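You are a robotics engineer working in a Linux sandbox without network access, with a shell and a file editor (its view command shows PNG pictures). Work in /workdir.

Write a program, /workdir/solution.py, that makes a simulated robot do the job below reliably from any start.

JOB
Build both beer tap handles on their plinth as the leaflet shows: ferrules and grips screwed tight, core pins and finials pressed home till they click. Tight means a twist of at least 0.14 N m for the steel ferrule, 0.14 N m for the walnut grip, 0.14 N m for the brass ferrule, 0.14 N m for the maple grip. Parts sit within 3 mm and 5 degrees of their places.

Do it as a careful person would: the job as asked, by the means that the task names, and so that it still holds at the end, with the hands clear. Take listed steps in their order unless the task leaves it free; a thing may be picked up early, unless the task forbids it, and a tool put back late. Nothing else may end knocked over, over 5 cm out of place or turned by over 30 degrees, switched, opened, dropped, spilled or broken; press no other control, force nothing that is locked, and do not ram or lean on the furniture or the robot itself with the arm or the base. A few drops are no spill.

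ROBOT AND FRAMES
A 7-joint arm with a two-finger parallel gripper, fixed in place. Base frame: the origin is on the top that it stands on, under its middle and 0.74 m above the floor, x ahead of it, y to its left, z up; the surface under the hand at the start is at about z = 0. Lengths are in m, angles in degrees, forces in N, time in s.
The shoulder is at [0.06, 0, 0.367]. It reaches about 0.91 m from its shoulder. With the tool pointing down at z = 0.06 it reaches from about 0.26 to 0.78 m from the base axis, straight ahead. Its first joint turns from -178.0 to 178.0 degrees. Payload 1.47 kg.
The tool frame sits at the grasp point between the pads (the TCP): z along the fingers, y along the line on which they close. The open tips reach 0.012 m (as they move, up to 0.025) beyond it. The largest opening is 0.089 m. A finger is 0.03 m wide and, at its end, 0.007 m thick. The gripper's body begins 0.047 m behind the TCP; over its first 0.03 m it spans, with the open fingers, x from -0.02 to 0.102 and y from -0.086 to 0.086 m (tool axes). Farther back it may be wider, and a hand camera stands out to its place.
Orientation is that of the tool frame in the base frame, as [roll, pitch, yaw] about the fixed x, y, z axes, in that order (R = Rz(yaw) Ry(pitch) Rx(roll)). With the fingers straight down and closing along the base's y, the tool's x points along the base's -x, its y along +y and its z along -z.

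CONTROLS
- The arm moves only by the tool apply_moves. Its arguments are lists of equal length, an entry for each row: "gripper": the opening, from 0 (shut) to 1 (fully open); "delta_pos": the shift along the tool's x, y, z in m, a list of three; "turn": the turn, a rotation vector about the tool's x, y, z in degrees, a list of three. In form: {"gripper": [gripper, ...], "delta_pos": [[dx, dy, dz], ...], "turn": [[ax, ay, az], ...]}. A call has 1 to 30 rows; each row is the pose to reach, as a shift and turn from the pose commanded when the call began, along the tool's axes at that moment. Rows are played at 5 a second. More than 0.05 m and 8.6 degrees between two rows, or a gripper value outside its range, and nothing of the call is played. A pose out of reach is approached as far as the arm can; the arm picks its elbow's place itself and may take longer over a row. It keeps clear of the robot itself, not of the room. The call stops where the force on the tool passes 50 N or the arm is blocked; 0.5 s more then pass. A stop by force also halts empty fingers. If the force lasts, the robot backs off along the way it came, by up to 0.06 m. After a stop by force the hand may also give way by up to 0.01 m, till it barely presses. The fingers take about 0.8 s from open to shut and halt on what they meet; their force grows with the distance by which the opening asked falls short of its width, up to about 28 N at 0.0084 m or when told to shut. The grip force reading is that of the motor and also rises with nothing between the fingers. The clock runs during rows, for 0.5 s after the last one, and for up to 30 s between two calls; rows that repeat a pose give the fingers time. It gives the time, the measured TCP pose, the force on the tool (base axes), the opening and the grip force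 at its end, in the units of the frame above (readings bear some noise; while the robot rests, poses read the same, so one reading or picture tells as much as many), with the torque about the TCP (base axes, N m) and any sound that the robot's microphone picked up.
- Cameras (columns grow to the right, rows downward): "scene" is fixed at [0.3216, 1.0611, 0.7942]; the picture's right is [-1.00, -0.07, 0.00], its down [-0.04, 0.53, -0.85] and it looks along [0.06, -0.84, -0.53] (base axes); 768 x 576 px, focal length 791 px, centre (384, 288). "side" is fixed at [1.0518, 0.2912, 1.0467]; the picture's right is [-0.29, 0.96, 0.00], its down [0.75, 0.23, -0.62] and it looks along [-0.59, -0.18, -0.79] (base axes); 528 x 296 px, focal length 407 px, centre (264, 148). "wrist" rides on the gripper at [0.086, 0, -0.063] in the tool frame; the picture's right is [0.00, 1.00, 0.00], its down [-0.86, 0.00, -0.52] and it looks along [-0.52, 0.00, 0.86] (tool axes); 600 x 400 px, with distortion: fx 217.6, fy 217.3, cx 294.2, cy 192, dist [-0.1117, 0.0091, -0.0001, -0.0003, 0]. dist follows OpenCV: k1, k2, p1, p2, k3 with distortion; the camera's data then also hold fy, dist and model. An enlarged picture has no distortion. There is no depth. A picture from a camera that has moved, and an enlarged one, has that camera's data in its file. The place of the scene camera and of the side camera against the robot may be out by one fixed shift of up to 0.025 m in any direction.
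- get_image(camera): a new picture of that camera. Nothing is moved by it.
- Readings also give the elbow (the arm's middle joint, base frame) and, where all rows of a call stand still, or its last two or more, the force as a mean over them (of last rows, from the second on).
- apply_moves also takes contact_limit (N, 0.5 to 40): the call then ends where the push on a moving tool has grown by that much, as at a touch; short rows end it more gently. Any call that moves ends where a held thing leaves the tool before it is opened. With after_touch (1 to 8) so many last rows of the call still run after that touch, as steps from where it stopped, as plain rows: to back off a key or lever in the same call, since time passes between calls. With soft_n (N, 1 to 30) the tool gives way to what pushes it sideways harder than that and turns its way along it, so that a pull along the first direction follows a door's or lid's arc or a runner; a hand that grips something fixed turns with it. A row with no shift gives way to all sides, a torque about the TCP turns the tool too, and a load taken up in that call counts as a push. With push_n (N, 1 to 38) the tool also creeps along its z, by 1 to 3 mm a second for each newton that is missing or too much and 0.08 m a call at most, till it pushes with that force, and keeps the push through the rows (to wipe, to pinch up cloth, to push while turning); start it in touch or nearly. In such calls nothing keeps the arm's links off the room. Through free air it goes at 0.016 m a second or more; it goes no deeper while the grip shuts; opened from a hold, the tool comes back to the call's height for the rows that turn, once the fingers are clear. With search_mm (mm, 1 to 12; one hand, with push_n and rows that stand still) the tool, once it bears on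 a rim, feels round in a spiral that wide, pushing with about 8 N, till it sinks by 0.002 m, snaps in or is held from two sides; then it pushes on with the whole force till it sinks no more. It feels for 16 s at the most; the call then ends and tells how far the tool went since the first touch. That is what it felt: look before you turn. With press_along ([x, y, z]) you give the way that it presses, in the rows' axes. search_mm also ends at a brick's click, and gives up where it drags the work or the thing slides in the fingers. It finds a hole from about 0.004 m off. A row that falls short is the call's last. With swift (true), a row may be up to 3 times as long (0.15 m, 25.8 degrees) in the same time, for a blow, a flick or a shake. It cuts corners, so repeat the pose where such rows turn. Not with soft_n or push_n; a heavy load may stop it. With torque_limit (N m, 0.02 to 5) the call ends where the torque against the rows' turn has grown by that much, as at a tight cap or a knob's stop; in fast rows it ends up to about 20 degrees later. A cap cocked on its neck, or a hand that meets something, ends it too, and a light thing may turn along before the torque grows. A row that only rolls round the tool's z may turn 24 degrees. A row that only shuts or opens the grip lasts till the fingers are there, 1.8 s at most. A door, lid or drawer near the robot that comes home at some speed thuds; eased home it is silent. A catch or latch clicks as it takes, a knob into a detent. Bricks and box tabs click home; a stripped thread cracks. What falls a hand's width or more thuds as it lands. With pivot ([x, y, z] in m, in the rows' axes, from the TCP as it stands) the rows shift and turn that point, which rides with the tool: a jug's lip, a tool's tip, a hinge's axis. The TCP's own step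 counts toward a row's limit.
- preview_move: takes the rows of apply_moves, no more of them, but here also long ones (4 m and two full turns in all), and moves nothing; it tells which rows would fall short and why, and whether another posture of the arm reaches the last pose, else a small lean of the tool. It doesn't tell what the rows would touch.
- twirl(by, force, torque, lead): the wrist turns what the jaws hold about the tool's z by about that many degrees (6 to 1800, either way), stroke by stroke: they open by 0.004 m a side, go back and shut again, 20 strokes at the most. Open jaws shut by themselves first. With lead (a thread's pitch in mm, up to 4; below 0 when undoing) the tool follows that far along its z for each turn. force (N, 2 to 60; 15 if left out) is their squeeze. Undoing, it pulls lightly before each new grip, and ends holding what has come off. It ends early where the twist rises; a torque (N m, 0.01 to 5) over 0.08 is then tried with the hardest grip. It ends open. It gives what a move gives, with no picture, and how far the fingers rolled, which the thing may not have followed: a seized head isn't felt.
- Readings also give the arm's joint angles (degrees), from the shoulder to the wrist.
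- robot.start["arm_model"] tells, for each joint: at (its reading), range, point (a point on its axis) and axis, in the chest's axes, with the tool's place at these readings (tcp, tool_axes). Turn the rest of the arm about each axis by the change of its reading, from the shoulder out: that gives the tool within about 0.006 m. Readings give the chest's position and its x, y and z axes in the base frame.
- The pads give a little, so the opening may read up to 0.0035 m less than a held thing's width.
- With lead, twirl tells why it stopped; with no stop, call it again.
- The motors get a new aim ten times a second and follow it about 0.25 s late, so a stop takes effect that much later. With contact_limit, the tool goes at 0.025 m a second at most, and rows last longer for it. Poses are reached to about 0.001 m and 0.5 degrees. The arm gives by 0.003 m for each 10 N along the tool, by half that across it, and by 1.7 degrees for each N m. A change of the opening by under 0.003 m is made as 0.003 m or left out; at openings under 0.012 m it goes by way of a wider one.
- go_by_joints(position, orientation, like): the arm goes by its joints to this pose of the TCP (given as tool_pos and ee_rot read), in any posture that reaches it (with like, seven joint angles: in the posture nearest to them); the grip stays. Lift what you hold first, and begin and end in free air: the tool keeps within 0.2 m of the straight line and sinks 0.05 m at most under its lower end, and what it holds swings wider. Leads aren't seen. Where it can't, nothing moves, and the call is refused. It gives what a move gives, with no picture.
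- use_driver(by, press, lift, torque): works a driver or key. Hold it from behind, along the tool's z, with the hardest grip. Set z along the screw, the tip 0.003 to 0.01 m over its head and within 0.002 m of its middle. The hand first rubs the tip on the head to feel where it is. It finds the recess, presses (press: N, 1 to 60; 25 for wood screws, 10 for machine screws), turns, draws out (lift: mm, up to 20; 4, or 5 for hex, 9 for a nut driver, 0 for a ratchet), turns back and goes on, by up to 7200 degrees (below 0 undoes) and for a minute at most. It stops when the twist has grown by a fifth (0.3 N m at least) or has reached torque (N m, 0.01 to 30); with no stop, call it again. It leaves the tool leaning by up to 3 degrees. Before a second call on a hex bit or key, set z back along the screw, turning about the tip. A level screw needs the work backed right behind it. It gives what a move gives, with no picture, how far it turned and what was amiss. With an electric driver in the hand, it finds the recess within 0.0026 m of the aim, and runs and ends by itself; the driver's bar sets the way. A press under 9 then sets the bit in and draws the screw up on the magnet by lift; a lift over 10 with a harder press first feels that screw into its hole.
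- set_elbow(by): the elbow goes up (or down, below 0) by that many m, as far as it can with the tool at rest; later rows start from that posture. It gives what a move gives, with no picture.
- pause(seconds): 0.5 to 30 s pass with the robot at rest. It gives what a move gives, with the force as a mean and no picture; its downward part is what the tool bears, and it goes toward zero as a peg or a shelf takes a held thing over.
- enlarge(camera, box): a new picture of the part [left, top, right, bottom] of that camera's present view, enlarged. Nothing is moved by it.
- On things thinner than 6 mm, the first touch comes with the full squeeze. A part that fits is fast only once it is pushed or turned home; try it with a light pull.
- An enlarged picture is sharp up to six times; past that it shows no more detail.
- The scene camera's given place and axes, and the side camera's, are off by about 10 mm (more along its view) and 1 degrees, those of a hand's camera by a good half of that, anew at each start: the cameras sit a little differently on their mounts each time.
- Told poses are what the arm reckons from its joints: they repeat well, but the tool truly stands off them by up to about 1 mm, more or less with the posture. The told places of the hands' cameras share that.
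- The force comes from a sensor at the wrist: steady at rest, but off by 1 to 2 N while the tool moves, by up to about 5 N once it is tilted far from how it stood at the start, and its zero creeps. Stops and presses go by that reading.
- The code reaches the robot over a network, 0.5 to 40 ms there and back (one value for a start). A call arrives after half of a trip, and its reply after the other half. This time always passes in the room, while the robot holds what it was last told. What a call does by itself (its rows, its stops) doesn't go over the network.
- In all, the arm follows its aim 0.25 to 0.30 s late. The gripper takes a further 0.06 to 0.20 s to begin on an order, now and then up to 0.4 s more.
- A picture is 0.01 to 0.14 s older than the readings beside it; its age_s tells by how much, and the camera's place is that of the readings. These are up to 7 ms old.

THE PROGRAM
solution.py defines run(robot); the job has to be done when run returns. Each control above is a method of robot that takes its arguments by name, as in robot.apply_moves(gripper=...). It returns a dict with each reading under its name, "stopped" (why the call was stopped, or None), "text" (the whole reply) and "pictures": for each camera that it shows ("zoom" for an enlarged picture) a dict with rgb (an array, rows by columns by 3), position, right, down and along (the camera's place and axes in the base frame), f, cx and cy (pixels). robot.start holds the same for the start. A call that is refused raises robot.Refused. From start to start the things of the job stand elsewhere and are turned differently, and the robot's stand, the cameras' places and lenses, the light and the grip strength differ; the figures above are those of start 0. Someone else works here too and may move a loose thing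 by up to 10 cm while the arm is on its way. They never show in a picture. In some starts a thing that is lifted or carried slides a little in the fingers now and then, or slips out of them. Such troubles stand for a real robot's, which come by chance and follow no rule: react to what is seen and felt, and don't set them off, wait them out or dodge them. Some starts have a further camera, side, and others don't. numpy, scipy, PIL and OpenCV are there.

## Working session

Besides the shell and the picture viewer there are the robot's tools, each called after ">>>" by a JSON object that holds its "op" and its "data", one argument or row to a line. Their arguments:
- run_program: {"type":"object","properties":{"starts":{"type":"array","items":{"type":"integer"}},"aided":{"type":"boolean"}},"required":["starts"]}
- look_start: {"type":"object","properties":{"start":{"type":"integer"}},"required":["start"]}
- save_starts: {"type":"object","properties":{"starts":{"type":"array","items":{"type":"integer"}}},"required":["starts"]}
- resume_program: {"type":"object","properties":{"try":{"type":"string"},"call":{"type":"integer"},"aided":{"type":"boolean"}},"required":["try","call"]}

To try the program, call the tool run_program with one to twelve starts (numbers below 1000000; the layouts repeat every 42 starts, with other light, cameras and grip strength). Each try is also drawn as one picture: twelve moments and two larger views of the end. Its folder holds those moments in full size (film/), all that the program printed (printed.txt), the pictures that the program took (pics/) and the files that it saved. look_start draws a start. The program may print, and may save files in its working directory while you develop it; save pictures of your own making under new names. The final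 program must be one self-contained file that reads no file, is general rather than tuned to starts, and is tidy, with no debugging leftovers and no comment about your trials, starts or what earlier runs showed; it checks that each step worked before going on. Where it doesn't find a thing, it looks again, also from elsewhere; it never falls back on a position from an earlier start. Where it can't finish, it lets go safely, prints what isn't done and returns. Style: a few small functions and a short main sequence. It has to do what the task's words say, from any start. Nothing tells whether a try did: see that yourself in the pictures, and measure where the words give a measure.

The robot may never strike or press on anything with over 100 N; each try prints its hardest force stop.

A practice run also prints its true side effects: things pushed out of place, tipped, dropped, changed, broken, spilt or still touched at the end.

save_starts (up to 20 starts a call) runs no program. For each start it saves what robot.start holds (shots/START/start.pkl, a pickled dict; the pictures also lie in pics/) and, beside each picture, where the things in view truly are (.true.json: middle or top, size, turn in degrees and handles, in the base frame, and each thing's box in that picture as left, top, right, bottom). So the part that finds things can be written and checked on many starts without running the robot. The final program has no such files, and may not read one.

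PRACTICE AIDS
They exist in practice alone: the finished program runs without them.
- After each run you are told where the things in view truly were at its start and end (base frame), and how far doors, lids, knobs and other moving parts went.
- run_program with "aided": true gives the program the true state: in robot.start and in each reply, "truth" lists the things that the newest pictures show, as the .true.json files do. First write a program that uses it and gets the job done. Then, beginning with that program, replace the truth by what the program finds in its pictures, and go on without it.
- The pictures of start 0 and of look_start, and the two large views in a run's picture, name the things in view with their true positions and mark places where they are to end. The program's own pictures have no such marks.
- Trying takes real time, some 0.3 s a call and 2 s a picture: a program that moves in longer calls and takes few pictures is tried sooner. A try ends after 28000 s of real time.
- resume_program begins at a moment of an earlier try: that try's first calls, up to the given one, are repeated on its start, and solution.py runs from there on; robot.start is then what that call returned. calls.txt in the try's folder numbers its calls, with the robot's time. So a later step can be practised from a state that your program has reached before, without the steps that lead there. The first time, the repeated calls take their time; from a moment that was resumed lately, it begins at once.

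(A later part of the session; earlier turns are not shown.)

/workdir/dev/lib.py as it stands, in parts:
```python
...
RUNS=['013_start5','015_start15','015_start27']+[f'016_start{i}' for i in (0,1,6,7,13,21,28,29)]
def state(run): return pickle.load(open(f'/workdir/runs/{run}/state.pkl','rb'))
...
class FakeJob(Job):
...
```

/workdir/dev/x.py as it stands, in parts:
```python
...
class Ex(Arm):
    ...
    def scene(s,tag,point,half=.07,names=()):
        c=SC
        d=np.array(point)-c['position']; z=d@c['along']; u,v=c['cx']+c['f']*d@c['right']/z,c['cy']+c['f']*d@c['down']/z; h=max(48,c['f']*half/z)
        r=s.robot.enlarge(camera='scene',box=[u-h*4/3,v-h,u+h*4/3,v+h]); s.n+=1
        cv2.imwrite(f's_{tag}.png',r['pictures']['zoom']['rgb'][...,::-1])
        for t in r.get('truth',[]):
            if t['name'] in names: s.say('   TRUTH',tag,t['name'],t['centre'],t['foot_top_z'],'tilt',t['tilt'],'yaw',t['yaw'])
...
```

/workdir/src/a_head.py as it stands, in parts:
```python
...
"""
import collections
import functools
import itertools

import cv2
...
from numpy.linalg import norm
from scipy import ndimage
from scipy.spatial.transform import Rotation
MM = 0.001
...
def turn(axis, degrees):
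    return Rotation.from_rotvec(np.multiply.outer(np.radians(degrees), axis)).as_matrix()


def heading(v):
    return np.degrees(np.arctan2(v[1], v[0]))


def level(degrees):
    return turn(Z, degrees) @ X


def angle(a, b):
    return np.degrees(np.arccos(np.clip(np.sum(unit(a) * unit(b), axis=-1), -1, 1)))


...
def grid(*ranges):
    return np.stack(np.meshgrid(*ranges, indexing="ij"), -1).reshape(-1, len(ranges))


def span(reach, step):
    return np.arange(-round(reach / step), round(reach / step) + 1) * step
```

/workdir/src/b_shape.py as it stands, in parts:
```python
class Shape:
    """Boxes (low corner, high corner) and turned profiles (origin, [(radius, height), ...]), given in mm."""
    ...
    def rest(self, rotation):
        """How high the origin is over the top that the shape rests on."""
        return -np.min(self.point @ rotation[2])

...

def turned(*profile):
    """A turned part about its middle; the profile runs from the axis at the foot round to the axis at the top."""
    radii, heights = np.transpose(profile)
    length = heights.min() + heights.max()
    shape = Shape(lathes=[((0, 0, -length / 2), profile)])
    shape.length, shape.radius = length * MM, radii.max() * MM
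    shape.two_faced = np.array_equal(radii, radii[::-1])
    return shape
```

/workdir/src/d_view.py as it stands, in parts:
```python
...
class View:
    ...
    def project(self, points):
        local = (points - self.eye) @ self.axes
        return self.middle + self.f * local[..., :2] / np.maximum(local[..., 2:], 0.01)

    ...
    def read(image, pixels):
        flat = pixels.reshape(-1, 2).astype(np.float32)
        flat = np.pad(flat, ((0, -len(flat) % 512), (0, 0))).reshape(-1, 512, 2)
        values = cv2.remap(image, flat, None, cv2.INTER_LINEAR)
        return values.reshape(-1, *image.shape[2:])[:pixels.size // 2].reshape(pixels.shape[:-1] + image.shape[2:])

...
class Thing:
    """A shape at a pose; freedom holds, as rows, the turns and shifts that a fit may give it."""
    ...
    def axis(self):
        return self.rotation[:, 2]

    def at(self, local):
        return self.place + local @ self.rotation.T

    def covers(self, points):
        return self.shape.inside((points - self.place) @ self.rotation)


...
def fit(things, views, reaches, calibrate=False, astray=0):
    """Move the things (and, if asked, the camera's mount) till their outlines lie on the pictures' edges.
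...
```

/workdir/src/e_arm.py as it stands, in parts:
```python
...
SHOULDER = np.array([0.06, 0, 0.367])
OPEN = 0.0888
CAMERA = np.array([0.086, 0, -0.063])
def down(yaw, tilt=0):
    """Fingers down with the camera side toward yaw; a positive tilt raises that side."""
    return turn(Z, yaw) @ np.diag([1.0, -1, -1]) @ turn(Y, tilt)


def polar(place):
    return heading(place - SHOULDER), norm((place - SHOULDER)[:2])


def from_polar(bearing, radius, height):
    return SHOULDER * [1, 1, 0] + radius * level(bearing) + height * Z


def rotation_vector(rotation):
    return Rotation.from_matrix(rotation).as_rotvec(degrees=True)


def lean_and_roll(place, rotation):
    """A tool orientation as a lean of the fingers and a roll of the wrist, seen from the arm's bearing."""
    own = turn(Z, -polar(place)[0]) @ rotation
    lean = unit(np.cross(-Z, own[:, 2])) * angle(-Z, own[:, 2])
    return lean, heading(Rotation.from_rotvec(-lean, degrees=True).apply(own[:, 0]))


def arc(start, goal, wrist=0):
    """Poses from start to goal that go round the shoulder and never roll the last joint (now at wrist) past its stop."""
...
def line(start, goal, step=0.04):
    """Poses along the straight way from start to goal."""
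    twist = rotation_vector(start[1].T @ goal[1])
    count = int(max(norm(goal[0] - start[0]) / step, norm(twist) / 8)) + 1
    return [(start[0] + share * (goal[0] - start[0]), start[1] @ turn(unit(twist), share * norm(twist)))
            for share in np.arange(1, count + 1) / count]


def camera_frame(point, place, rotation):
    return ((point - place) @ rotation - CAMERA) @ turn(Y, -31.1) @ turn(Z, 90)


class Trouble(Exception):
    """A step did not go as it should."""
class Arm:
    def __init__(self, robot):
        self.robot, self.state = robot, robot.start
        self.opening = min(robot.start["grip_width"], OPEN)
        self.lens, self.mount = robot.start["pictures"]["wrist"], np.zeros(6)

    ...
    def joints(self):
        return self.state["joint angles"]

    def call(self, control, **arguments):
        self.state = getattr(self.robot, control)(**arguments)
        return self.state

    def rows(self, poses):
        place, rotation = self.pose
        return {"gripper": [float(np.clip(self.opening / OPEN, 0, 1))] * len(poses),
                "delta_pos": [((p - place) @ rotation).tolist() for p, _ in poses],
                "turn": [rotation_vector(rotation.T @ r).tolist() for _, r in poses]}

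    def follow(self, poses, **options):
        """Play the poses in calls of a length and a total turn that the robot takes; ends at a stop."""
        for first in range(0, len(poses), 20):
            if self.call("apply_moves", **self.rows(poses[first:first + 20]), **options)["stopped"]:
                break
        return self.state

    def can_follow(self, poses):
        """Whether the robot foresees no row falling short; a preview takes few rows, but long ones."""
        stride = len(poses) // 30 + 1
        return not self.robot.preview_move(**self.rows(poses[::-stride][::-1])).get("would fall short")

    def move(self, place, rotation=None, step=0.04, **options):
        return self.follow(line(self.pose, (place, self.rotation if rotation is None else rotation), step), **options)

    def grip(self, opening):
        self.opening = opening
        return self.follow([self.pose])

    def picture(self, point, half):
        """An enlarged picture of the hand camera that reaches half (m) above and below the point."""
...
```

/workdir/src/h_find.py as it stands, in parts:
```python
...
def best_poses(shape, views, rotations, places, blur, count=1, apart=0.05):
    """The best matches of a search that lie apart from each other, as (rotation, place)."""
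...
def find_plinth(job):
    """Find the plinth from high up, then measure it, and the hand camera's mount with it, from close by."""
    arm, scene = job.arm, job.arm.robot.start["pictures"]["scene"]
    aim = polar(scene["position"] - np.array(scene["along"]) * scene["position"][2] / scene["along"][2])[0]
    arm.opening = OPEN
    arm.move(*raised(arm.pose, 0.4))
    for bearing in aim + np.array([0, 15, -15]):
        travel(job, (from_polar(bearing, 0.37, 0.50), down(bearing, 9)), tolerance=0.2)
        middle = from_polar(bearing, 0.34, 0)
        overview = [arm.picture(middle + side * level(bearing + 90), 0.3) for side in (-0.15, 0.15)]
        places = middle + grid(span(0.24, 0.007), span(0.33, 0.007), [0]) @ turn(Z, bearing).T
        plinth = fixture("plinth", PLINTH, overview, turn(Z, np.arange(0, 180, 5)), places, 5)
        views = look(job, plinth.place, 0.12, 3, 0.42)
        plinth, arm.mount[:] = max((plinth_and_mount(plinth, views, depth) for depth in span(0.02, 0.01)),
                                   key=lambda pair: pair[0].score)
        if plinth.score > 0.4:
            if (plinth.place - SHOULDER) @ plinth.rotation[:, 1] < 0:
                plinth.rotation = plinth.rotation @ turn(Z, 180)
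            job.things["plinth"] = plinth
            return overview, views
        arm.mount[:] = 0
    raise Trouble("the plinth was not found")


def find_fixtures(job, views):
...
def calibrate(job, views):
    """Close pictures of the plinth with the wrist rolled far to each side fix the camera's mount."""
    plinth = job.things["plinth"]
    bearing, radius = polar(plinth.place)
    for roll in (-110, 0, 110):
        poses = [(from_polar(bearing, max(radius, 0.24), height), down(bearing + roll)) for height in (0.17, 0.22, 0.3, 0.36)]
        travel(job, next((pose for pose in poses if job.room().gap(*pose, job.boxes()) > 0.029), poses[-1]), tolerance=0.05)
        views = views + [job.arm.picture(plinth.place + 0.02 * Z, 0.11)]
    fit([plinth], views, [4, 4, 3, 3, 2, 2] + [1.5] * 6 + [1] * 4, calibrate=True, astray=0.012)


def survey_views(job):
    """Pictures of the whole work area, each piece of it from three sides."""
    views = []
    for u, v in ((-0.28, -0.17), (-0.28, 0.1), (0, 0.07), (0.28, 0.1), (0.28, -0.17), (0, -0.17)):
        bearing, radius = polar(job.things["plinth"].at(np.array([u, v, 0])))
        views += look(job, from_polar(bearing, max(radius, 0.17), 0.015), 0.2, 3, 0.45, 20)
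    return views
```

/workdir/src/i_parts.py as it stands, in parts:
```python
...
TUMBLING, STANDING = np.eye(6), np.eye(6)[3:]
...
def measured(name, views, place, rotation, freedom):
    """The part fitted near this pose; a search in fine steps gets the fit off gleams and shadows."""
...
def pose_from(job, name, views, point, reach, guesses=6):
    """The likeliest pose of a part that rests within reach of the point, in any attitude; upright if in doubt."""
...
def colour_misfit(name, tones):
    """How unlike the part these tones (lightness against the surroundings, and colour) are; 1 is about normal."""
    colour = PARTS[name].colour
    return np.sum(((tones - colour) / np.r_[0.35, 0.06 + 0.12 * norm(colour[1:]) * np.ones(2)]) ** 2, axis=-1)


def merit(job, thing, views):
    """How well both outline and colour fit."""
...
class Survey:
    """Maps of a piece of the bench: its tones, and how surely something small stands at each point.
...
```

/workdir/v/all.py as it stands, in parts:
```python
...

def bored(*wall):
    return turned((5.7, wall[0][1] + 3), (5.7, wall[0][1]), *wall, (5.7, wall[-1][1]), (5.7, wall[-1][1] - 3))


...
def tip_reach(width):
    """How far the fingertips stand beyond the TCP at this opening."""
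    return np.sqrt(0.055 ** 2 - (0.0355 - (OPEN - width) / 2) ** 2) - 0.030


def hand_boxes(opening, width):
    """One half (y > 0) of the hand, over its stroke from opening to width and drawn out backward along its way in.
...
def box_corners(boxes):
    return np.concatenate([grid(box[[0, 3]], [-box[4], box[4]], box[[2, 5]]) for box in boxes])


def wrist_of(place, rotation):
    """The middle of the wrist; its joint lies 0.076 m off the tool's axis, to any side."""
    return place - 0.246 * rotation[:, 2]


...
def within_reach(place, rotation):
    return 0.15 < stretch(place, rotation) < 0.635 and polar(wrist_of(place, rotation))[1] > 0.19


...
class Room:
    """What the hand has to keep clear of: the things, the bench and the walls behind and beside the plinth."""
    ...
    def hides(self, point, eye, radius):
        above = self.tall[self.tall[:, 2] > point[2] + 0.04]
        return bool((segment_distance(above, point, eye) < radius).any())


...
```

```bash
cd /workdir && cp -r src src_old1 && python3 - <<'E'
import re
def sub(f,a,b):
    s=open(f).read(); assert a in s,(f,a); open(f,'w').write(s.replace(a,b))
sub('src/a_head.py','import functools\n','import functools\nimport heapq\n')
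sub('src/b_shape.py','''def turned(*profile):
    """A turned part about its middle; the profile runs from the axis at the foot round to the axis at the top."""
''','''def turned(*profile, waist, lean):
    """A turned part about its middle; the profile runs from the axis at the foot round to the axis at the top.

    It is gripped at the height waist, and rocks back onto its foot when let go at up to lean degrees.
    """
''')
sub('src/b_shape.py','''    shape.two_faced = np.array_equal(radii, radii[::-1])
''','''    shape.waist, shape.lean = (waist - length / 2) * MM, lean
    shape.two_faced = np.array_equal(radii, radii[::-1])
''')
sub('src/b_shape.py','''def bored(*wall):
    return turned((5.7, wall[0][1] + 3), (5.7, wall[0][1]), *wall, (5.7, wall[-1][1]), (5.7, wall[-1][1] - 3))
''','''def bored(*wall, **handling):
    foot, top = wall[0][1], wall[-1][1]
    return turned((5.7, foot + 3), (5.7, foot), *wall, (5.7, top), (5.7, top - 3), **handling)
''')
sub('src/b_shape.py','''        return -np.min(self.point @ rotation[2])''','''        return -np.min(rotation[..., 2, :] @ self.point.T, axis=-1)''')
E
cat > src/c_models.py <<'E'


SOCKET = (5, 4), (5, 1), (6.1, 0)
FERRULE = turned(*SOCKET, (12.1, 0), (13, 1.2), (13, 16.7), (10.8, 24), (3.2, 24), (3.2, 36.8), (0, 36.8),
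                 waist=14, lean=20)
GRIP = bored((11.3, 0), (13, 10), (14.9, 25), (16.4, 40), (17, 50), (16.9, 57), (15.6, 62), waist=50, lean=5)
PIN = turned((0, 0), (4.9, 0), (4.9, 98), (0, 98), waist=84, lean=0)
WIDE_COLLAR, SLIM_COLLAR = (bored((radius, 0.3), (radius, 11.7), waist=10, lean=30) for radius in (17.8, 15.8))
BARREL = bored((15.5, 0), (17.6, 6), (19.5, 14), (19.8, 21), (19.5, 28), (17.6, 36), (15.5, 42), waist=21, lean=15)
HOP_CONE = bored((15, 0), (19.6, 9), (17.6, 17.3), (20.5, 18.3), (16.9, 25.4), (19.8, 26.4), (13.6, 35.4), (16.6, 36.4),
                 (12, 42), waist=19, lean=12)
BALL = turned(*SOCKET, (8.9, 0), (12.8, 5), (14.2, 10), (14.5, 15), (13.8, 20), (11.5, 25), (7.5, 28.3), (3, 29.3),
              (0, 29.3), waist=15, lean=15)
ACORN = turned(*SOCKET, (11, 0), (13.6, 4), (14, 9), (13.6, 14), (12.1, 20), (9.6, 25), (5.2, 29.5), (0, 32),
               waist=10, lean=15)
STUD_OFFSET, STUD_TOP, PIN_HOLDER = 0.052, 0.038, np.array([0, 0.098, 0.063])
STUD = [(0, 0), (15.3, 0), (15.3, 2), (4.8, 2), (4.8, 16), (0, 16)]
PLINTH = Shape([((-99.8, -39.8, 0), (99.8, 39.8, 21.3)), ((-120, -12, 0), (-100, 12, 2)), ((100, -12, 0), (120, 12, 2))],
               [((side * 52, 0, 22), STUD) for side in (-1, 1)], step=2)
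RACK = Shape([((-70, -120, 0), (70, 120, 13.7)), ((-20, 83, 13.7), (20, 113, 39.6))], step=3)
LEAFLET = Shape([((-210, 0, 0), (210, 3, 297))], step=6)
LEAFLET_FOOT = Shape([((-210, 0, 0), (210, 193, 5))], step=6)
STAND = Shape([((-180, -128, 75), (140, 205, 100))], [((0, 0, 0), [(0, 0), (120, 0), (120, 75), (0, 75)])], step=6)

# The parts in the leaflet's order. A part's foot ends at the height home, after being screwed or pressed down by travel.
Part = collections.namedtuple("Part", "name handle shape home fixing travel colour")
STEEL, BRASS = (-0.05, 0.01, -0.01), (-0.3, 0.26, -0.85)
PARTS = {row[0]: Part(*row) for row in (
    ("steel ferrule", "steel", FERRULE, 0.024, "screw", 0.005, STEEL),
    ("brass ferrule", "brass", FERRULE, 0.024, "screw", 0.005, BRASS),
    ("walnut grip", "steel", GRIP, 0.048, "screw", 0.005, (-0.17, 0.33, -0.23)),
    ("maple grip", "brass", GRIP, 0.048, "screw", 0.005, (0.3, 0.15, -0.24)),
    ("steel pin", "steel", PIN, 0.092, "press", 0.006, STEEL),
    ("brass pin", "brass", PIN, 0.092, "press", 0.006, BRASS),
    ("red collar", "steel", WIDE_COLLAR, 0.110, None, 0, (-0.45, 0.92, -0.06)),
    ("black collar", "brass", WIDE_COLLAR, 0.110, None, 0, (-0.75, 0.02, 0.02)),
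    ("barrel", "steel", BARREL, 0.122, None, 0, (-0.15, 0.31, -0.39)),
    ("hop cone", "brass", HOP_CONE, 0.122, None, 0, (-0.25, -0.32, -0.66)),
    ("white collar", "steel", SLIM_COLLAR, 0.164, None, 0, (0.4, 0.03, -0.04)),
    ("blue collar", "brass", SLIM_COLLAR, 0.164, None, 0, (-0.3, -0.34, 0.49)),
    ("steel finial", "steel", BALL, 0.176, "press", 0.002, STEEL),
    ("brass finial", "brass", ACORN, 0.176, "press", 0.002, BRASS))}
E
python3 - <<'E'
def sub(f,a,b):
    s=open(f).read(); assert a in s,(f,a); open(f,'w').write(s.replace(a,b))
sub('/workdir/src/i_parts.py','''    colour = PARTS[name].colour
''','''    colour = np.array(PARTS[name].colour)
''')
E
cat > src/g_travel.py <<'E'


# ---------------------------------------------------------------- getting about

class Job:
    """The arm, and where everything was last seen."""

    def __init__(self, robot):
        self.arm = Arm(robot)
        self.things = {"stand": Thing("stand", STAND, np.zeros(3), np.eye(3))}
        self.studs, self.grey = {}, np.zeros(3)
        self.held = None
        self.left_at, self.fastened, self.mounted = {}, set(), []

    def room(self, *without):
        return Room([thing for name, thing in self.things.items() if name not in without])

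    def boxes(self):
        """The hand as it is now, with a box round what it holds."""
        if self.held is None:
            return hand_boxes(self.arm.opening, self.arm.opening)
        load = self.held.at(self.held.shape.surface)
        box = [load[:, 0].min(), 0, load[:, 2].min(), *abs(load[:, :2]).max(0), load[:, 2].max(), 0]
        return np.vstack([hand_boxes(self.arm.width, self.arm.width), box])


# A route's first pose is in free air; the others are to be reached from there.
Route = collections.namedtuple("Route", "cost poses choice", defaults=[None])


def by_cost(routes, surcharge):
    """The routes from the cheapest on; the surcharge, slow to work out, is asked for no more of them than need be."""
    waiting = []
    for i, route in enumerate(sorted(routes, key=lambda route: route.cost)):
        while waiting and waiting[0][0] <= route.cost:
            yield heapq.heappop(waiting)[2]
        cost = route.cost + surcharge(route)
        if cost < np.inf:
            heapq.heappush(waiting, (cost, i, route._replace(cost=cost)))
    yield from (route for _, _, route in sorted(waiting))


def crowding(room, poses, boxes, wanted):
    """The surcharge for poses that have less room than wanted; infinite where they touch or are out of reach."""
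    gap = wanted
    for pose in poses[::-1]:
        gap = min(gap, room.gap(*pose, boxes, wanted) if within_reach(*pose) else 0)
        if gap < MM:
            return np.inf
    return 2.5 * (1 - gap / wanted) ** 2


def raised(pose, height):
    """The pose lifted to at least this height, and drawn to where the arm reaches it with ease."""
    (bearing, radius), height = polar(pose[0]), max(height, pose[0][2])
    radii = sorted(np.r_[radius, np.arange(0.2, 0.8, 0.02)], key=lambda other: abs(other - radius))
    places = (from_polar(bearing, other, height) for other in radii if other >= 0.2)
    return next((place for place in places if within_reach(place, pose[1])), pose[0]), pose[1]


def way_to(job, goal):
    """Poses up, across and down to the goal, no higher than the things in between call for."""
    room, boxes, start, best = job.room(), job.boxes(), job.arm.pose, (-np.inf, None)
    for height in np.arange(0.11, 0.46, 0.03):
        first, last = raised(start, height), raised(goal, height)
        across = [raised(pose, 0) for pose in arc(first, last, job.arm.joints[6])]
        up, downward = line(start, first), line(last, goal)
        gap = min(min(room.gap(*pose, boxes) for pose in across),
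                  min(room.gap(*pose, boxes) for pose in up + downward) + 0.027)
        if gap > best[0] + MM:
            corners = up + [first] + across + [last] + downward
            best = gap, [pose for pair in zip([start] + corners, corners) for pose in line(*pair, step=0.049)]
        if gap > 0.029:
            break
    return best[1]


def unwind(job):
    """Bring the joints back to their plain posture, high over the bench."""
    arm = job.arm
    middle = polar(job.things["plinth"].place)[0] if "plinth" in job.things else polar(arm.place)[0]
    for bearing in (middle, middle + 25, middle - 25):
        place, rotation = from_polar(bearing, 0.45, 0.42), down(bearing)
        arm.follow(way_to(job, (place, rotation)))
        with contextlib.suppress(arm.robot.Refused):
            return arm.call("go_by_joints", position=place.tolist(), orientation=[180, 0, float(bearing)],
                            like=[float(bearing), 0, 0, 105, 0, 75, 0])


def alike(a, b):
    return norm(a[0] - b[0]) < 0.06 and norm(rotation_vector(a[1].T @ b[1])) < 20


def first_feasible(job, routes, tried, tries):
    """The first of the routes that the arm can follow from its present posture, and the way to its beginning."""
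    for route in routes:
        if not any(alike(route.poses[0], other.poses[0]) for other in tried):
            way = way_to(job, route.poses[0])
            if job.arm.can_follow(way + route.poses[1:]):
                return route, way
            tried.append(route)
            if len(tried) >= tries:
                break


def enter(job, routes, tolerance=4 * MM):
    """Go to the beginning of the first route that the arm can follow, and return that route."""
    arm, routes, tried = job.arm, iter(routes), []
    found = first_feasible(job, routes, tried, 3)
    if not found and tried:
        unwind(job)
        found = first_feasible(job, itertools.chain(tried, routes), [], 25)
    if not found:
        raise Trouble("no way to get the hand there")
    route, way = found
    if arm.follow(way)["stopped"]:
        raise Trouble("stopped on the way: " + arm.state["stopped"])
    if tolerance < 0.01:
        arm.move(*route.poses[0])
    if norm(arm.place - route.poses[0][0]) > tolerance:
        raise Trouble("the arm fell short")
    return route


def travel(job, goal, tolerance):
    enter(job, [Route(0, [goal])], tolerance)


def view_poses(point, height, lean):
    """Tool poses, all round a point, from which the hand camera sees it clear of the fingers."""
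    for direction in range(0, 360, 20):
        bearing, radius = polar(point + (height - point[2]) * np.tan(np.radians(lean)) * level(direction))
        eye = from_polar(bearing, np.clip(radius, 0.345, 0.76), height)
        wanted = np.degrees(np.arctan2((point - eye) @ level(bearing), height - point[2])) + 15
        for tilt in np.arange(np.clip(wanted, -5, 35), -6, -5):
            place, rotation = eye - down(bearing, tilt) @ CAMERA, down(bearing, tilt)
            if polar(wrist_of(place, rotation))[1] > 0.26:
                across, downward, depth = camera_frame(point, place, rotation)
                if -0.7 < downward / depth < 0.08 and abs(across / depth) < 1 and within_reach(place, rotation):
                    yield place, rotation
                break


def look(job, point, half, count=2, height=0.38, lean=25):
    """Pictures of a point from several sides, as far apart as can be."""
    room, views, sights = job.room(), [], []
    poses = [pose for pose in view_poses(point, height, lean) if room.gap(*pose, job.boxes()) > 0.029]
    eyes = [place + rotation @ CAMERA for place, rotation in poses]
    hidden = [room.hides(point, eye, min(half / 2, 0.03)) for eye in eyes]
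    left = list(range(len(poses)))
    while left and len(views) < count:
        best = max(left, key=lambda i: min([angle(eyes[i] - point, sight) for sight in sights] + [2 * lean])
                   - 25 * norm(poses[i][0] - job.arm.place) - 40 * hidden[i])
        left.remove(best)
        with contextlib.suppress(Trouble):
            travel(job, poses[best], 0.05)
            views.append(job.arm.picture(point, half))
            sights.append(eyes[best] - point)
    if not views:
        raise Trouble("no place to look from")
    return views
E
sed -i 's/^import collections$/import collections\nimport contextlib/' src/a_head.py
python3 - <<'E'
def sub(f,a,b):
    s=open(f).read(); assert a in s,(f,a); open(f,'w').write(s.replace(a,b))
f='/workdir/src/h_find.py'
sub(f,"down(bearing, 9)), tolerance=0.2)","down(bearing, 9)), 0.2)")
sub(f,"poses[-1]), tolerance=0.05)","poses[-1]), 0.05)")
sub(f,'''calibrate=True, astray=0.012)
''','''calibrate=True, astray=0.012)


def tell_studs(job, views):
    """The brass stud is the one whose disc has less blue in it."""
    studs = job.things["plinth"].at(np.outer([-1, 1], X) * STUD_OFFSET)
    disc = 0.011 * level(np.arange(0, 360, 20)) + 0.024 * Z
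    blue = [np.median([view.read(view.tones, view.project(stud + disc))[:, 2] for view in views]) for stud in studs]
    job.studs = dict(zip(("brass", "steel"), studs[np.argsort(blue)]))
''')
sub(f,'''def survey_views(job):
    """Pictures of the whole work area, each piece of it from three sides."""
    views = []
    for u, v in ((-0.28, -0.17), (-0.28, 0.1), (0, 0.07), (0.28, 0.1), (0.28, -0.17), (0, -0.17)):
        bearing, radius = polar(job.things["plinth"].at(np.array([u, v, 0])))
        views += look(job, from_polar(bearing, max(radius, 0.17), 0.015), 0.2, 3, 0.45, 20)
''','''def survey_views(job, spread, lean):
    """Pictures of the whole work area, each piece of it from three sides."""
    views = []
    for u, v in ((-0.28, -0.17), (-0.28, 0.1), (0, 0.07), (0.28, 0.1), (0.28, -0.17), (0, -0.17)):
        bearing, radius = polar(job.things["plinth"].at(spread * np.array([u, v, 0])))
        with contextlib.suppress(Trouble):
            views += look(job, from_polar(bearing, max(radius, 0.17), 0.015), 0.2 * spread, 3, 0.45, lean)
''')
f='/workdir/src/e_arm.py'
sub(f,'''        self.opening = min(robot.start["grip_width"], OPEN)
''','''        self.opening, self.clicks = min(robot.start["grip_width"], OPEN), 0
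''')
sub(f,'''        self.state = getattr(self.robot, control)(**arguments)
''','''        self.state = getattr(self.robot, control)(**arguments)
        self.clicks += any(sound in str(self.state.get("heard")) for sound in ("snap", "click"))
''')
sub(f,'''        stride = len(poses) // 30 + 1
        return not self.robot.preview_move(**self.rows(poses[::-stride][::-1])).get("would fall short")
''','''        stride = len(poses) // 30 + 1
        with contextlib.suppress(self.robot.Refused):
            return not self.robot.preview_move(**self.rows(poses[::-stride][::-1])).get("would fall short")
''')
E
cat > src/j_stock.py <<'E'


SEARCH_ORDER = ("steel pin", "brass pin", "red collar", "blue collar", "hop cone", "barrel", "walnut grip", "brass finial",
                "brass ferrule", "maple grip", "black collar", "white collar", "steel finial", "steel ferrule")
SURE, LIKELY = 0.4, 0.27


def inspect(job, name, spot):
    """Look closely at a spot; returns the part, or the missing one of like colour, that fits best there."""
    views = look(job, spot, 0.04 + PARTS[name].shape.length / 2, 3)
    names = [other for other in PARTS if other not in job.things and colour_misfit(other, PARTS[name].colour) < 6]
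    things = [pose_from(job, other, views, spot, 0.016) for other in names]
    for thing in things:
        taken = any(job.things[other].covers(thing.place) for other in PARTS if other in job.things)
        thing.merit = 0 if taken else merit(job, thing, views)
    return max(things, key=lambda thing: thing.merit)


def find_among(job, name, spots, enough):
    """Inspect spots till the part is surely found; failing that, settle for the best fit if it is good enough."""
    doubtful = []
    for spot in spots:
        with contextlib.suppress(Trouble):
            thing = inspect(job, name, spot)
            if thing.merit > SURE:
                job.things[thing.name] = thing
            elif thing.name == name and thing.merit > enough:
                doubtful.append(thing)
        if name in job.things:
            return
    if doubtful:
        job.things[name] = max(doubtful, key=lambda thing: thing.merit)


def take_stock(job, spread, lean):
    """Survey the bench, and find every part whose place is not known."""
    views = survey_views(job, spread, lean)
    find_fixtures(job, views)
    survey = Survey(job, views, job.things["plinth"].at(-0.05 * Y), (0.52 * spread, 0.35))
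    job.grey = np.median(survey.tones[survey.blob > 0], axis=0) * [0, 1, 1]
    for name in SEARCH_ORDER:
        if name not in job.things and PARTS[name].shape is PIN:
            racks = sorted(("steel", "brass"), key=lambda handle: handle != PARTS[name].handle)
            find_among(job, name, [job.things[rack + " rack"].at(PIN_HOLDER) for rack in racks], LIKELY)
        if name not in job.things:
            find_among(job, name, survey.spots(name)[:6], LIKELY)


def find(job, name):
    """Make sure that the part's place is known: look where it was left, then all over, then from elsewhere."""
    if name not in job.things and name in job.left_at:
        find_among(job, name, [job.left_at.pop(name)], LIKELY + 0.05)
    for spread, lean in ((1, 20), (1.3, 30)):
        if name not in job.things:
            take_stock(job, spread, lean)
    if name not in job.things:
        raise Trouble("it was not found")
    return job.things[name]
E
cat > src/k_grasp.py <<'E'


# ---------------------------------------------------------------- taking a part and setting it down

SPARE, HOVER = 0.016, 0.045
Hold = collections.namedtuple("Hold", "held width opening fits")


def pitch_of(held):
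    """The tilt of the hand at which the held thing is upright."""
    return np.degrees(np.arctan2(held.axis[0], -held.axis[2]))


def setting_down(held, width):
    """Cost, tilt of the hand and height of the TCP with which to let go of a part: upright if possible, else lying."""
    shape, tilts = held.shape, np.arange(-25, 66, 2.5)
    rotations, boxes = down(0, tilts), hand_boxes(width + SPARE, width)
    leans = angle(rotations @ held.axis, Z)
    leans = np.minimum(leans, 180 - leans) if shape.two_faced else leans
    touching = shape.rest(rotations @ held.rotation) - rotations[:, 2] @ held.place
    lowest = 0.002 - np.min(rotations[:, 2] @ box_corners(boxes).T - np.repeat(boxes[:, 6], 8), axis=1)
    toppled = 2 + leans / 60 if shape is BALL else 4 + abs(leans - 90) / 10
    costs = np.where(leans < shape.lean, (leans / (shape.lean + 1)) ** 2, toppled) + (tilts / 100) ** 2
    costs += np.maximum(lowest - touching, 0) / 0.003
    best = costs.argmin()
    return costs[best], tilts[best], max(touching[best], lowest[best])


@functools.cache
def holds(name, upright):
    """For each attitude of the part in the hand, the ways to hold it so, with their costs."""
    shape, found = PARTS[name].shape, []
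    attitudes = [(down(0, pitch).T, pitch) for pitch in np.arange(-180, 180, 7.5)] + [(turn(X, 90), None)]
    for attitude, pitch in attitudes:
        width, waist = (shape.length, 0) if pitch is None else (2 * shape.radius, shape.waist)
        fits = pitch is not None and (-15 <= pitch <= 90 if shape is PIN else upright and -15 <= pitch <= 30)
        ways = []
        for aside, deep in grid(span(0.008, 0.004), [0.013, 0.009, 0.006, 0.003]):
            place = np.array([aside, 0, tip_reach(width) - deep]) - waist * attitude[:, 2]
            held = Thing(name, shape, place, attitude, np.eye(6)[[1, 3, 5]])
            cost = (abs(pitch) / 30 if fits else 1 + setting_down(held, width)[0]) + 50 * abs(aside) + 0.003 / deep
            if width + SPARE < OPEN and held.at(shape.point)[:, 2].min() > -0.033 and (fits or shape is not PIN):
                ways += [(cost + 30 * (SPARE - spare), Hold(held, width, width + spare, fits)) for spare in (SPARE, 0.008)]
        found.append((attitude, ways))
    return found


def awkwardness(place, rotation):
    lean, roll = lean_and_roll(place, rotation)
    return (norm(lean) / 90) ** 2 + 0.7 * (roll / 180) ** 2 + 3 * rotation[2, 1] ** 2


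def grasps(job, thing):
    """Routes to grip the part, the best first."""
    tilt, room, routes = angle(thing.axis, Z), job.room(thing.name), []
    frame = turn(Z, heading(thing.axis)) @ turn(Y, tilt)
    frames = [frame, frame @ turn(X, 180)][:1 + thing.shape.two_faced]
    for frame, spin in itertools.product(frames, turn(Z, np.arange(0, 360, 12))):
        for attitude, ways in holds(thing.name, angle(frame[:, 2], Z) < 8):
            rotation = frame @ spin @ attitude.T
            if rotation[2, 2] < -0.42 and rotation[2, 0] > -0.55 and abs(rotation[2, 1]) < 0.65:
                extra = awkwardness(thing.place, rotation)
                for cost, hold in ways:
                    place = thing.place - rotation @ hold.held.place
                    routes.append(Route(cost + extra, [(place - HOVER * rotation[:, 2], rotation), (place, rotation)], hold))
    return by_cost(routes, lambda route: crowding(room, route.poses, hand_boxes(route.choice.opening, route.choice.width), 0.007))


def still_there(job, thing):
    """Whether a picture from where the hand is shows the part as it was measured."""
    seen = Thing(thing.name, thing.shape, thing.place, thing.rotation, STANDING[:2])
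    fit([seen], [job.arm.picture(thing.place, 0.02 + thing.shape.length / 2)], [3, 3, 2, 2, 1.5, 1.5, 1])
    return seen.score > 0.25 and norm(seen.place - thing.place) < 0.003


def close_on(job, pose, hold):
    """Feel down to the pose, shut the fingers and check that they have the part."""
    arm = job.arm
    arm.grip(hold.opening)
    arm.move(*pose, step=0.003, contact_limit=4)
    if norm(arm.place - pose[0]) > 0.004:
        raise Trouble("the fingers met something")
    arm.grip(0)
    if not -0.005 < arm.width - hold.width < 0.003:
        raise Trouble("the fingers did not get it")
    job.held = copy.copy(hold.held)
    job.held.place = job.held.place + (pose[0] - arm.place) @ arm.rotation * [1, 0, 1]


def take(job, name):
    """Pick the part up; returns whether it is held so that it can be fitted."""
    arm = job.arm
    for last_try in (False, True):
        thing = find(job, name)
        route = enter(job, grasps(job, thing))
        job.left_at[name] = job.things.pop(name).place
        if still_there(job, thing) or (last_try and norm(thing.place - before) < 0.003):
            close_on(job, route.poses[1], route.choice)
            arm.move(arm.place + 0.04 * Z, step=0.012)
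            return route.choice.fits
        before = thing.place
    raise Trouble("it is not where it was seen")


def let_go(job, back=HOVER):
    """Open the fingers and draw them back along their length."""
    arm = job.arm
    if job.held is not None:
        job.left_at[job.held.name] = arm.place + arm.rotation @ job.held.place
    job.held = None
    arm.grip(min(arm.width + SPARE, OPEN))
    arm.move(arm.place - back * arm.rotation[:, 2], step=0.02)


def free_spots(job, room):
    """Places on the bare bench, in easy reach, with room for the hand all round."""
    spots = job.things["plinth"].at(grid(span(0.45, 0.03), np.arange(-0.33, 0.22, 0.03), [0]))
    radii = norm((spots - SHOULDER)[:, :2], axis=1)
    clear = cKDTree(room.points[:, :2]).query(spots[:, :2])[0]
    return spots[(radii > 0.3) & (radii < 0.62) & (clear > 0.055)]


def set_down(job):
    """Put the held part on a free spot, upright if the grip allows."""
    arm, room, held, routes = job.arm, job.room(), job.held, []
    _, tilt, height = setting_down(held, arm.width)
    boxes = hand_boxes(arm.width + SPARE, arm.width)
    for spot, roll in itertools.product(free_spots(job, room), span(120, 30)):
        rotation = down(polar(spot)[0] + roll, tilt)
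        place = spot - rotation @ held.place * [1, 1, 0] + height * Z
        poses = [(place + 0.03 * Z, rotation), (place, rotation), (place - HOVER * rotation[:, 2], rotation)]
        routes.append(Route(2 * norm(spot - arm.place) + (roll / 120) ** 2 + 3 * abs(polar(spot)[1] - 0.47), poses))
    route = enter(job, by_cost(routes, lambda route: crowding(room, route.poses, boxes, 0.02)))
    arm.move(route.poses[1][0] - MM * Z, step=0.002, contact_limit=3)
    let_go(job)
E
cat > src/l_build.py <<'E'


# ---------------------------------------------------------------- fitting a part to its handle

TWIST = 0.22


def on_axis(job, part, foot):
    """Where the part's middle is when its foot is at this height on the handle."""
    return job.studs[part.handle] + (foot + part.shape.length / 2) * Z


def below(job, part):
    return [PARTS[name] for name in job.mounted if PARTS[name].handle == part.handle]


def handle_top(job, part):
    return max([STUD_TOP] + [other.home + other.shape.length for other in below(job, part)])


def holding_at(job, part, held, foot, yaw):
    """The tool pose that has the held part upright on the handle's axis, its foot at this height."""
    rotation = down(yaw, pitch_of(held))
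    return on_axis(job, part, foot) - rotation @ held.place, rotation


def held_foot(job):
    return (job.arm.place + job.arm.rotation @ job.held.place)[2] - job.held.shape.length / 2


def enter_handle(job, part, held, feet):
    """Go to the first of these heights over the handle, turned so that there is room at all of them; returns the yaw."""
    room = job.room(part.name, "plinth", *(other.name for other in below(job, part)))
    boxes, bearing = hand_boxes(2 * part.shape.radius + SPARE, 2 * part.shape.radius), polar(job.studs[part.handle])[0]
    routes = [Route((roll / 150) ** 2, [holding_at(job, part, held, foot, bearing + roll) for foot in feet], bearing + roll)
              for roll in span(165, 15)]
    return enter(job, by_cost(routes, lambda route: crowding(room, route.poses, boxes, 0.02))).choice


def look_in_hand(job):
    """Measure how the part sits between the fingers, since it may have slid."""
    arm, held = job.arm, job.held
    if arm.width < 2 * held.shape.radius - 0.005:
        raise Trouble("it slipped out")
    view = arm.picture(arm.place + arm.rotation @ held.place, 0.025 + held.shape.length / 2)


def seat(job, part):
    """Thread the held part onto the stud or pin, or into the bore, and lower it as far as it slides."""
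    arm, top = job.arm, handle_top(job, part)
    rests = part.home + part.travel
    lowest = max(rests, top - 0.042 - job.held.place[2] * (abs(pitch_of(job.held)) < 45) - part.shape.length / 2)
    yaw = enter_handle(job, part, job.held, [top + 0.015, lowest])
    look_in_hand(job)
    arm.move(*holding_at(job, part, job.held, top + 0.005, yaw))
    arm.move(*holding_at(job, part, job.held, top - 0.007, yaw), step=0.0015, contact_limit=3)
    if held_foot(job) > top - 0.004:
        arm.follow([arm.pose] * 2, push_n=4, search_mm=5, press_along=(-Z @ arm.rotation).tolist())
    if held_foot(job) > top - 0.004:
        raise Trouble("it does not go on")
    arm.move(*holding_at(job, part, job.held, held_foot(job), yaw))
    arm.move(*holding_at(job, part, job.held, lowest, yaw), step=0.002 if lowest > top - 0.02 else 0.004, contact_limit=4)


def regrip(job, part, foot):
    """Grip the part that is on the handle, with the fingers round the handle's axis."""
    shape = part.shape
    width, deep = 2 * shape.radius, min(0.013, shape.waist + shape.length / 2 - 0.004)
    held = Thing(part.name, shape, (tip_reach(width) - deep + shape.waist) * Z, down(0).T)
    yaw = enter_handle(job, part, held, [max(foot + HOVER, handle_top(job, part) + 0.01), foot])
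    close_on(job, holding_at(job, part, held, foot, yaw), Hold(held, width, width + SPARE, True))


def screw(job, part):
    """Turn the gripped part till the twist is well over what counts as tight."""
    arm = job.arm
    job.held = None
    for _ in range(4):
        stopped = arm.call("twirl", by=1800, force=15, torque=TWIST, lead=1.5)["stopped"]
        arm.opening = arm.width
        if stopped:
            break
    if "twist" not in str(stopped):
        raise Trouble("it does not come tight")


def press(job, part):
    """Push the gripped part down in small steps, each put back on the handle's axis, till it clicks; then ease off."""
    arm, clicks = job.arm, job.arm.clicks
    yaw, idle = heading(arm.rotation[:, 1]) + 90, arm.state["force"][2]

    def step(rise):
        return arm.move(*holding_at(job, part, job.held, held_foot(job) + rise, yaw))["force"][2] - idle

    push = 0
    while arm.clicks == clicks and push < 34 and held_foot(job) > part.home - 0.006 and not step.__dict__.get("x"):
        push = step(-1.2 * MM)
    for _ in range(8):
        push = step(np.clip(0.3 * push, 0, 2) * MM)
        if push < 1.5:
            break
    step(0)
    if arm.clicks == clicks:
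        raise Trouble("it did not click")


def seen_on_handle(job, part):
    """The part as pictures show it on the handle, or None."""
    home, shape = on_axis(job, part, part.home), part.shape
    views = look(job, home, 0.03 + shape.length / 2, 3, home[2] + 0.25, 35)
    rises = np.arange(-0.002, handle_top(job, part) - part.home + 0.003, 0.0015)
    places = home - shape.length / 2 * Z + grid(span(0.0045, 0.0015), span(0.0045, 0.0015), rises)
    thing = measured(part.name, views, best_poses(shape, views, [np.eye(3)], places, MM)[0][1], np.eye(3), STANDING)
    thing.merit = merit(job, thing, views)
    return thing if thing.merit > 0.2 else None


def fetch(job, part):
    """End with the part in the hand, its foot pointing away from it; a lying part is stood up first."""
    for _ in range(6):
        if take(job, part.name):
            return
        set_down(job)
    raise Trouble("it does not stand up")


def fasten(job, part):
    if part.fixing == "screw":
        screw(job, part)
    elif part.fixing == "press":
        press(job, part)
    job.fastened.add(part.name)


def free_hand(job, part):
    """After trouble: set down a part that is still carried, and let go of one that is on the handle."""
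    if job.held is not None and job.arm.width > 2 * part.shape.radius - 0.005:
        if held_foot(job) > handle_top(job, part) - 0.004 or norm((job.arm.place - job.studs[part.handle])[:2]) > 0.04:
            with contextlib.suppress(Trouble):
                return set_down(job)
    let_go(job, 0.08)


def mount(job, part):
    """Put the part on its handle, and go on till pictures show it in its place."""
    seen = None
    for _ in range(6):
        try:
            if seen is None:
                job.fastened.discard(part.name)
                fetch(job, part)
                seat(job, part)
                if part.fixing == "screw":
                    let_go(job)
                    regrip(job, part, part.home + part.travel)
            else:
                regrip(job, part, seen.place[2] - part.shape.length / 2)
            fasten(job, part)
            let_go(job, 0.08)
        except Trouble as trouble:
            print(f"{part.name}: {trouble}; trying again")
            free_hand(job, part)
        seen = None if part.name in job.things and seen is None else seen_on_handle(job, part)
        if seen is not None:
            job.things[part.name] = seen
            if part.name in job.fastened and norm(seen.place - on_axis(job, part, part.home)) < 0.0025:
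                return job.mounted.append(part.name)
        else:
            job.things.pop(part.name, None)
    raise Trouble(f"the {part.name} could not be fitted")


def run(robot):
    job = Job(robot)
    try:
        overview, views = find_plinth(job)
        find_fixtures(job, overview + views)
        calibrate(job, views)
        tell_studs(job, views)
        take_stock(job, 1, 20)
        for part in PARTS.values():
            mount(job, part)
        print("Both tap handles are built.")
    except (Trouble, robot.Refused) as trouble:
        print(f"Stopped: {trouble}. Not done:", ", ".join(name for name in PARTS if name not in job.mounted))
    job.arm.move(*raised(job.arm.pose, 0.35))
E
sed -i 's/^import contextlib$/import contextlib\nimport copy/; s/^from scipy import ndimage$/from scipy import ndimage\nfrom scipy.spatial import cKDTree/' src/a_head.py
cat > dev/h1.py <<'E'
from lib import *
from multiprocessing import Pool
def desc(r):
    h=r.choice; p,R=r.poses[1]; lean,roll=lean_and_roll(p,R)
    c,t,z=setting_down(h.held,h.width)
    return f'cost {r.cost:.2f} fits {int(h.fits)} pitch {pitch_of(h.held):.0f} w {h.width*1000:.0f}+{(h.opening-h.width)*1000:.0f} tilt {np.degrees(np.arcsin(R[2,0])):.0f} side {np.degrees(np.arcsin(R[2,1])):.0f} roll {roll:.0f} place {np.round(h.held.place*1000)}'+('' if h.fits else f' down: c {c:.2f} t {t} z {z*1000:.0f}')
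def one(run):
    job=FakeJob(pickle.load(open(f'runs/{run}/scene.pkl','rb'))); out=[]
    for n in PARTS:
        t0=time.process_time(); t=job.things[n]; r=next(grasps(job,t),None)
        if r is None or r.cost>1.0: out.append(f'{run[4:]:8} {n:14} tilt {angle(t.axis,Z):3.0f} r {polar(t.place)[1]:.2f} {time.process_time()-t0:.1f}s '+(desc(r) if r else 'NONE'))
        del job.things[n]
    return '\n'.join(out)
if __name__=='__main__':
    for o in Pool(2).imap(one,sys.argv[1:] or RUNS): print(o,flush=True)
E
export OMP_NUM_THREADS=1 OPENBLAS_NUM_THREADS=1; time python3 dev/h1.py
```

```text
Traceback (most recent call last):
  File "<stdin>", line 17, in <module>
  File "<stdin>", line 3, in sub
AssertionError: ('src/b_shape.py', 'def bored(*wall):\n    return turned((5.7, wall[0][1] + 3), (5.7, wall[0][1]), *wall, (5.7, wall[-1][1]), (5.7, wall[-1][1] - 3))\n')
Traceback (most recent call last):
  File "/workdir/dev/h1.py", line 1, in <module>
    from lib import *
  File "/workdir/dev/lib.py", line 2, in <module>
    exec(compile(''.join(open(f).read() for f in sorted(glob.glob('/workdir/src/[a-z]_*.py'))),'/workdir/v/all.py','exec'))
    ~~~~^^^^^^^^^^^^^^^^^^^^^^^^^^^^^^^^^^^^^^^^^^^^^^^^^^^^^^^^^^^^^^^^^^^^^^^^^^^^^^^^^^^^^^^^^^^^^^^^^^^^^^^^^^^^^^^^^^^
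  File "/workdir/v/all.py", line 161, in <module>
    (12, 42))
    
NameError: name 'bored' is not defined. Did you mean: 'sorted'?

real	0m0.671s
user	0m0.459s
sys	0m0.097s
```

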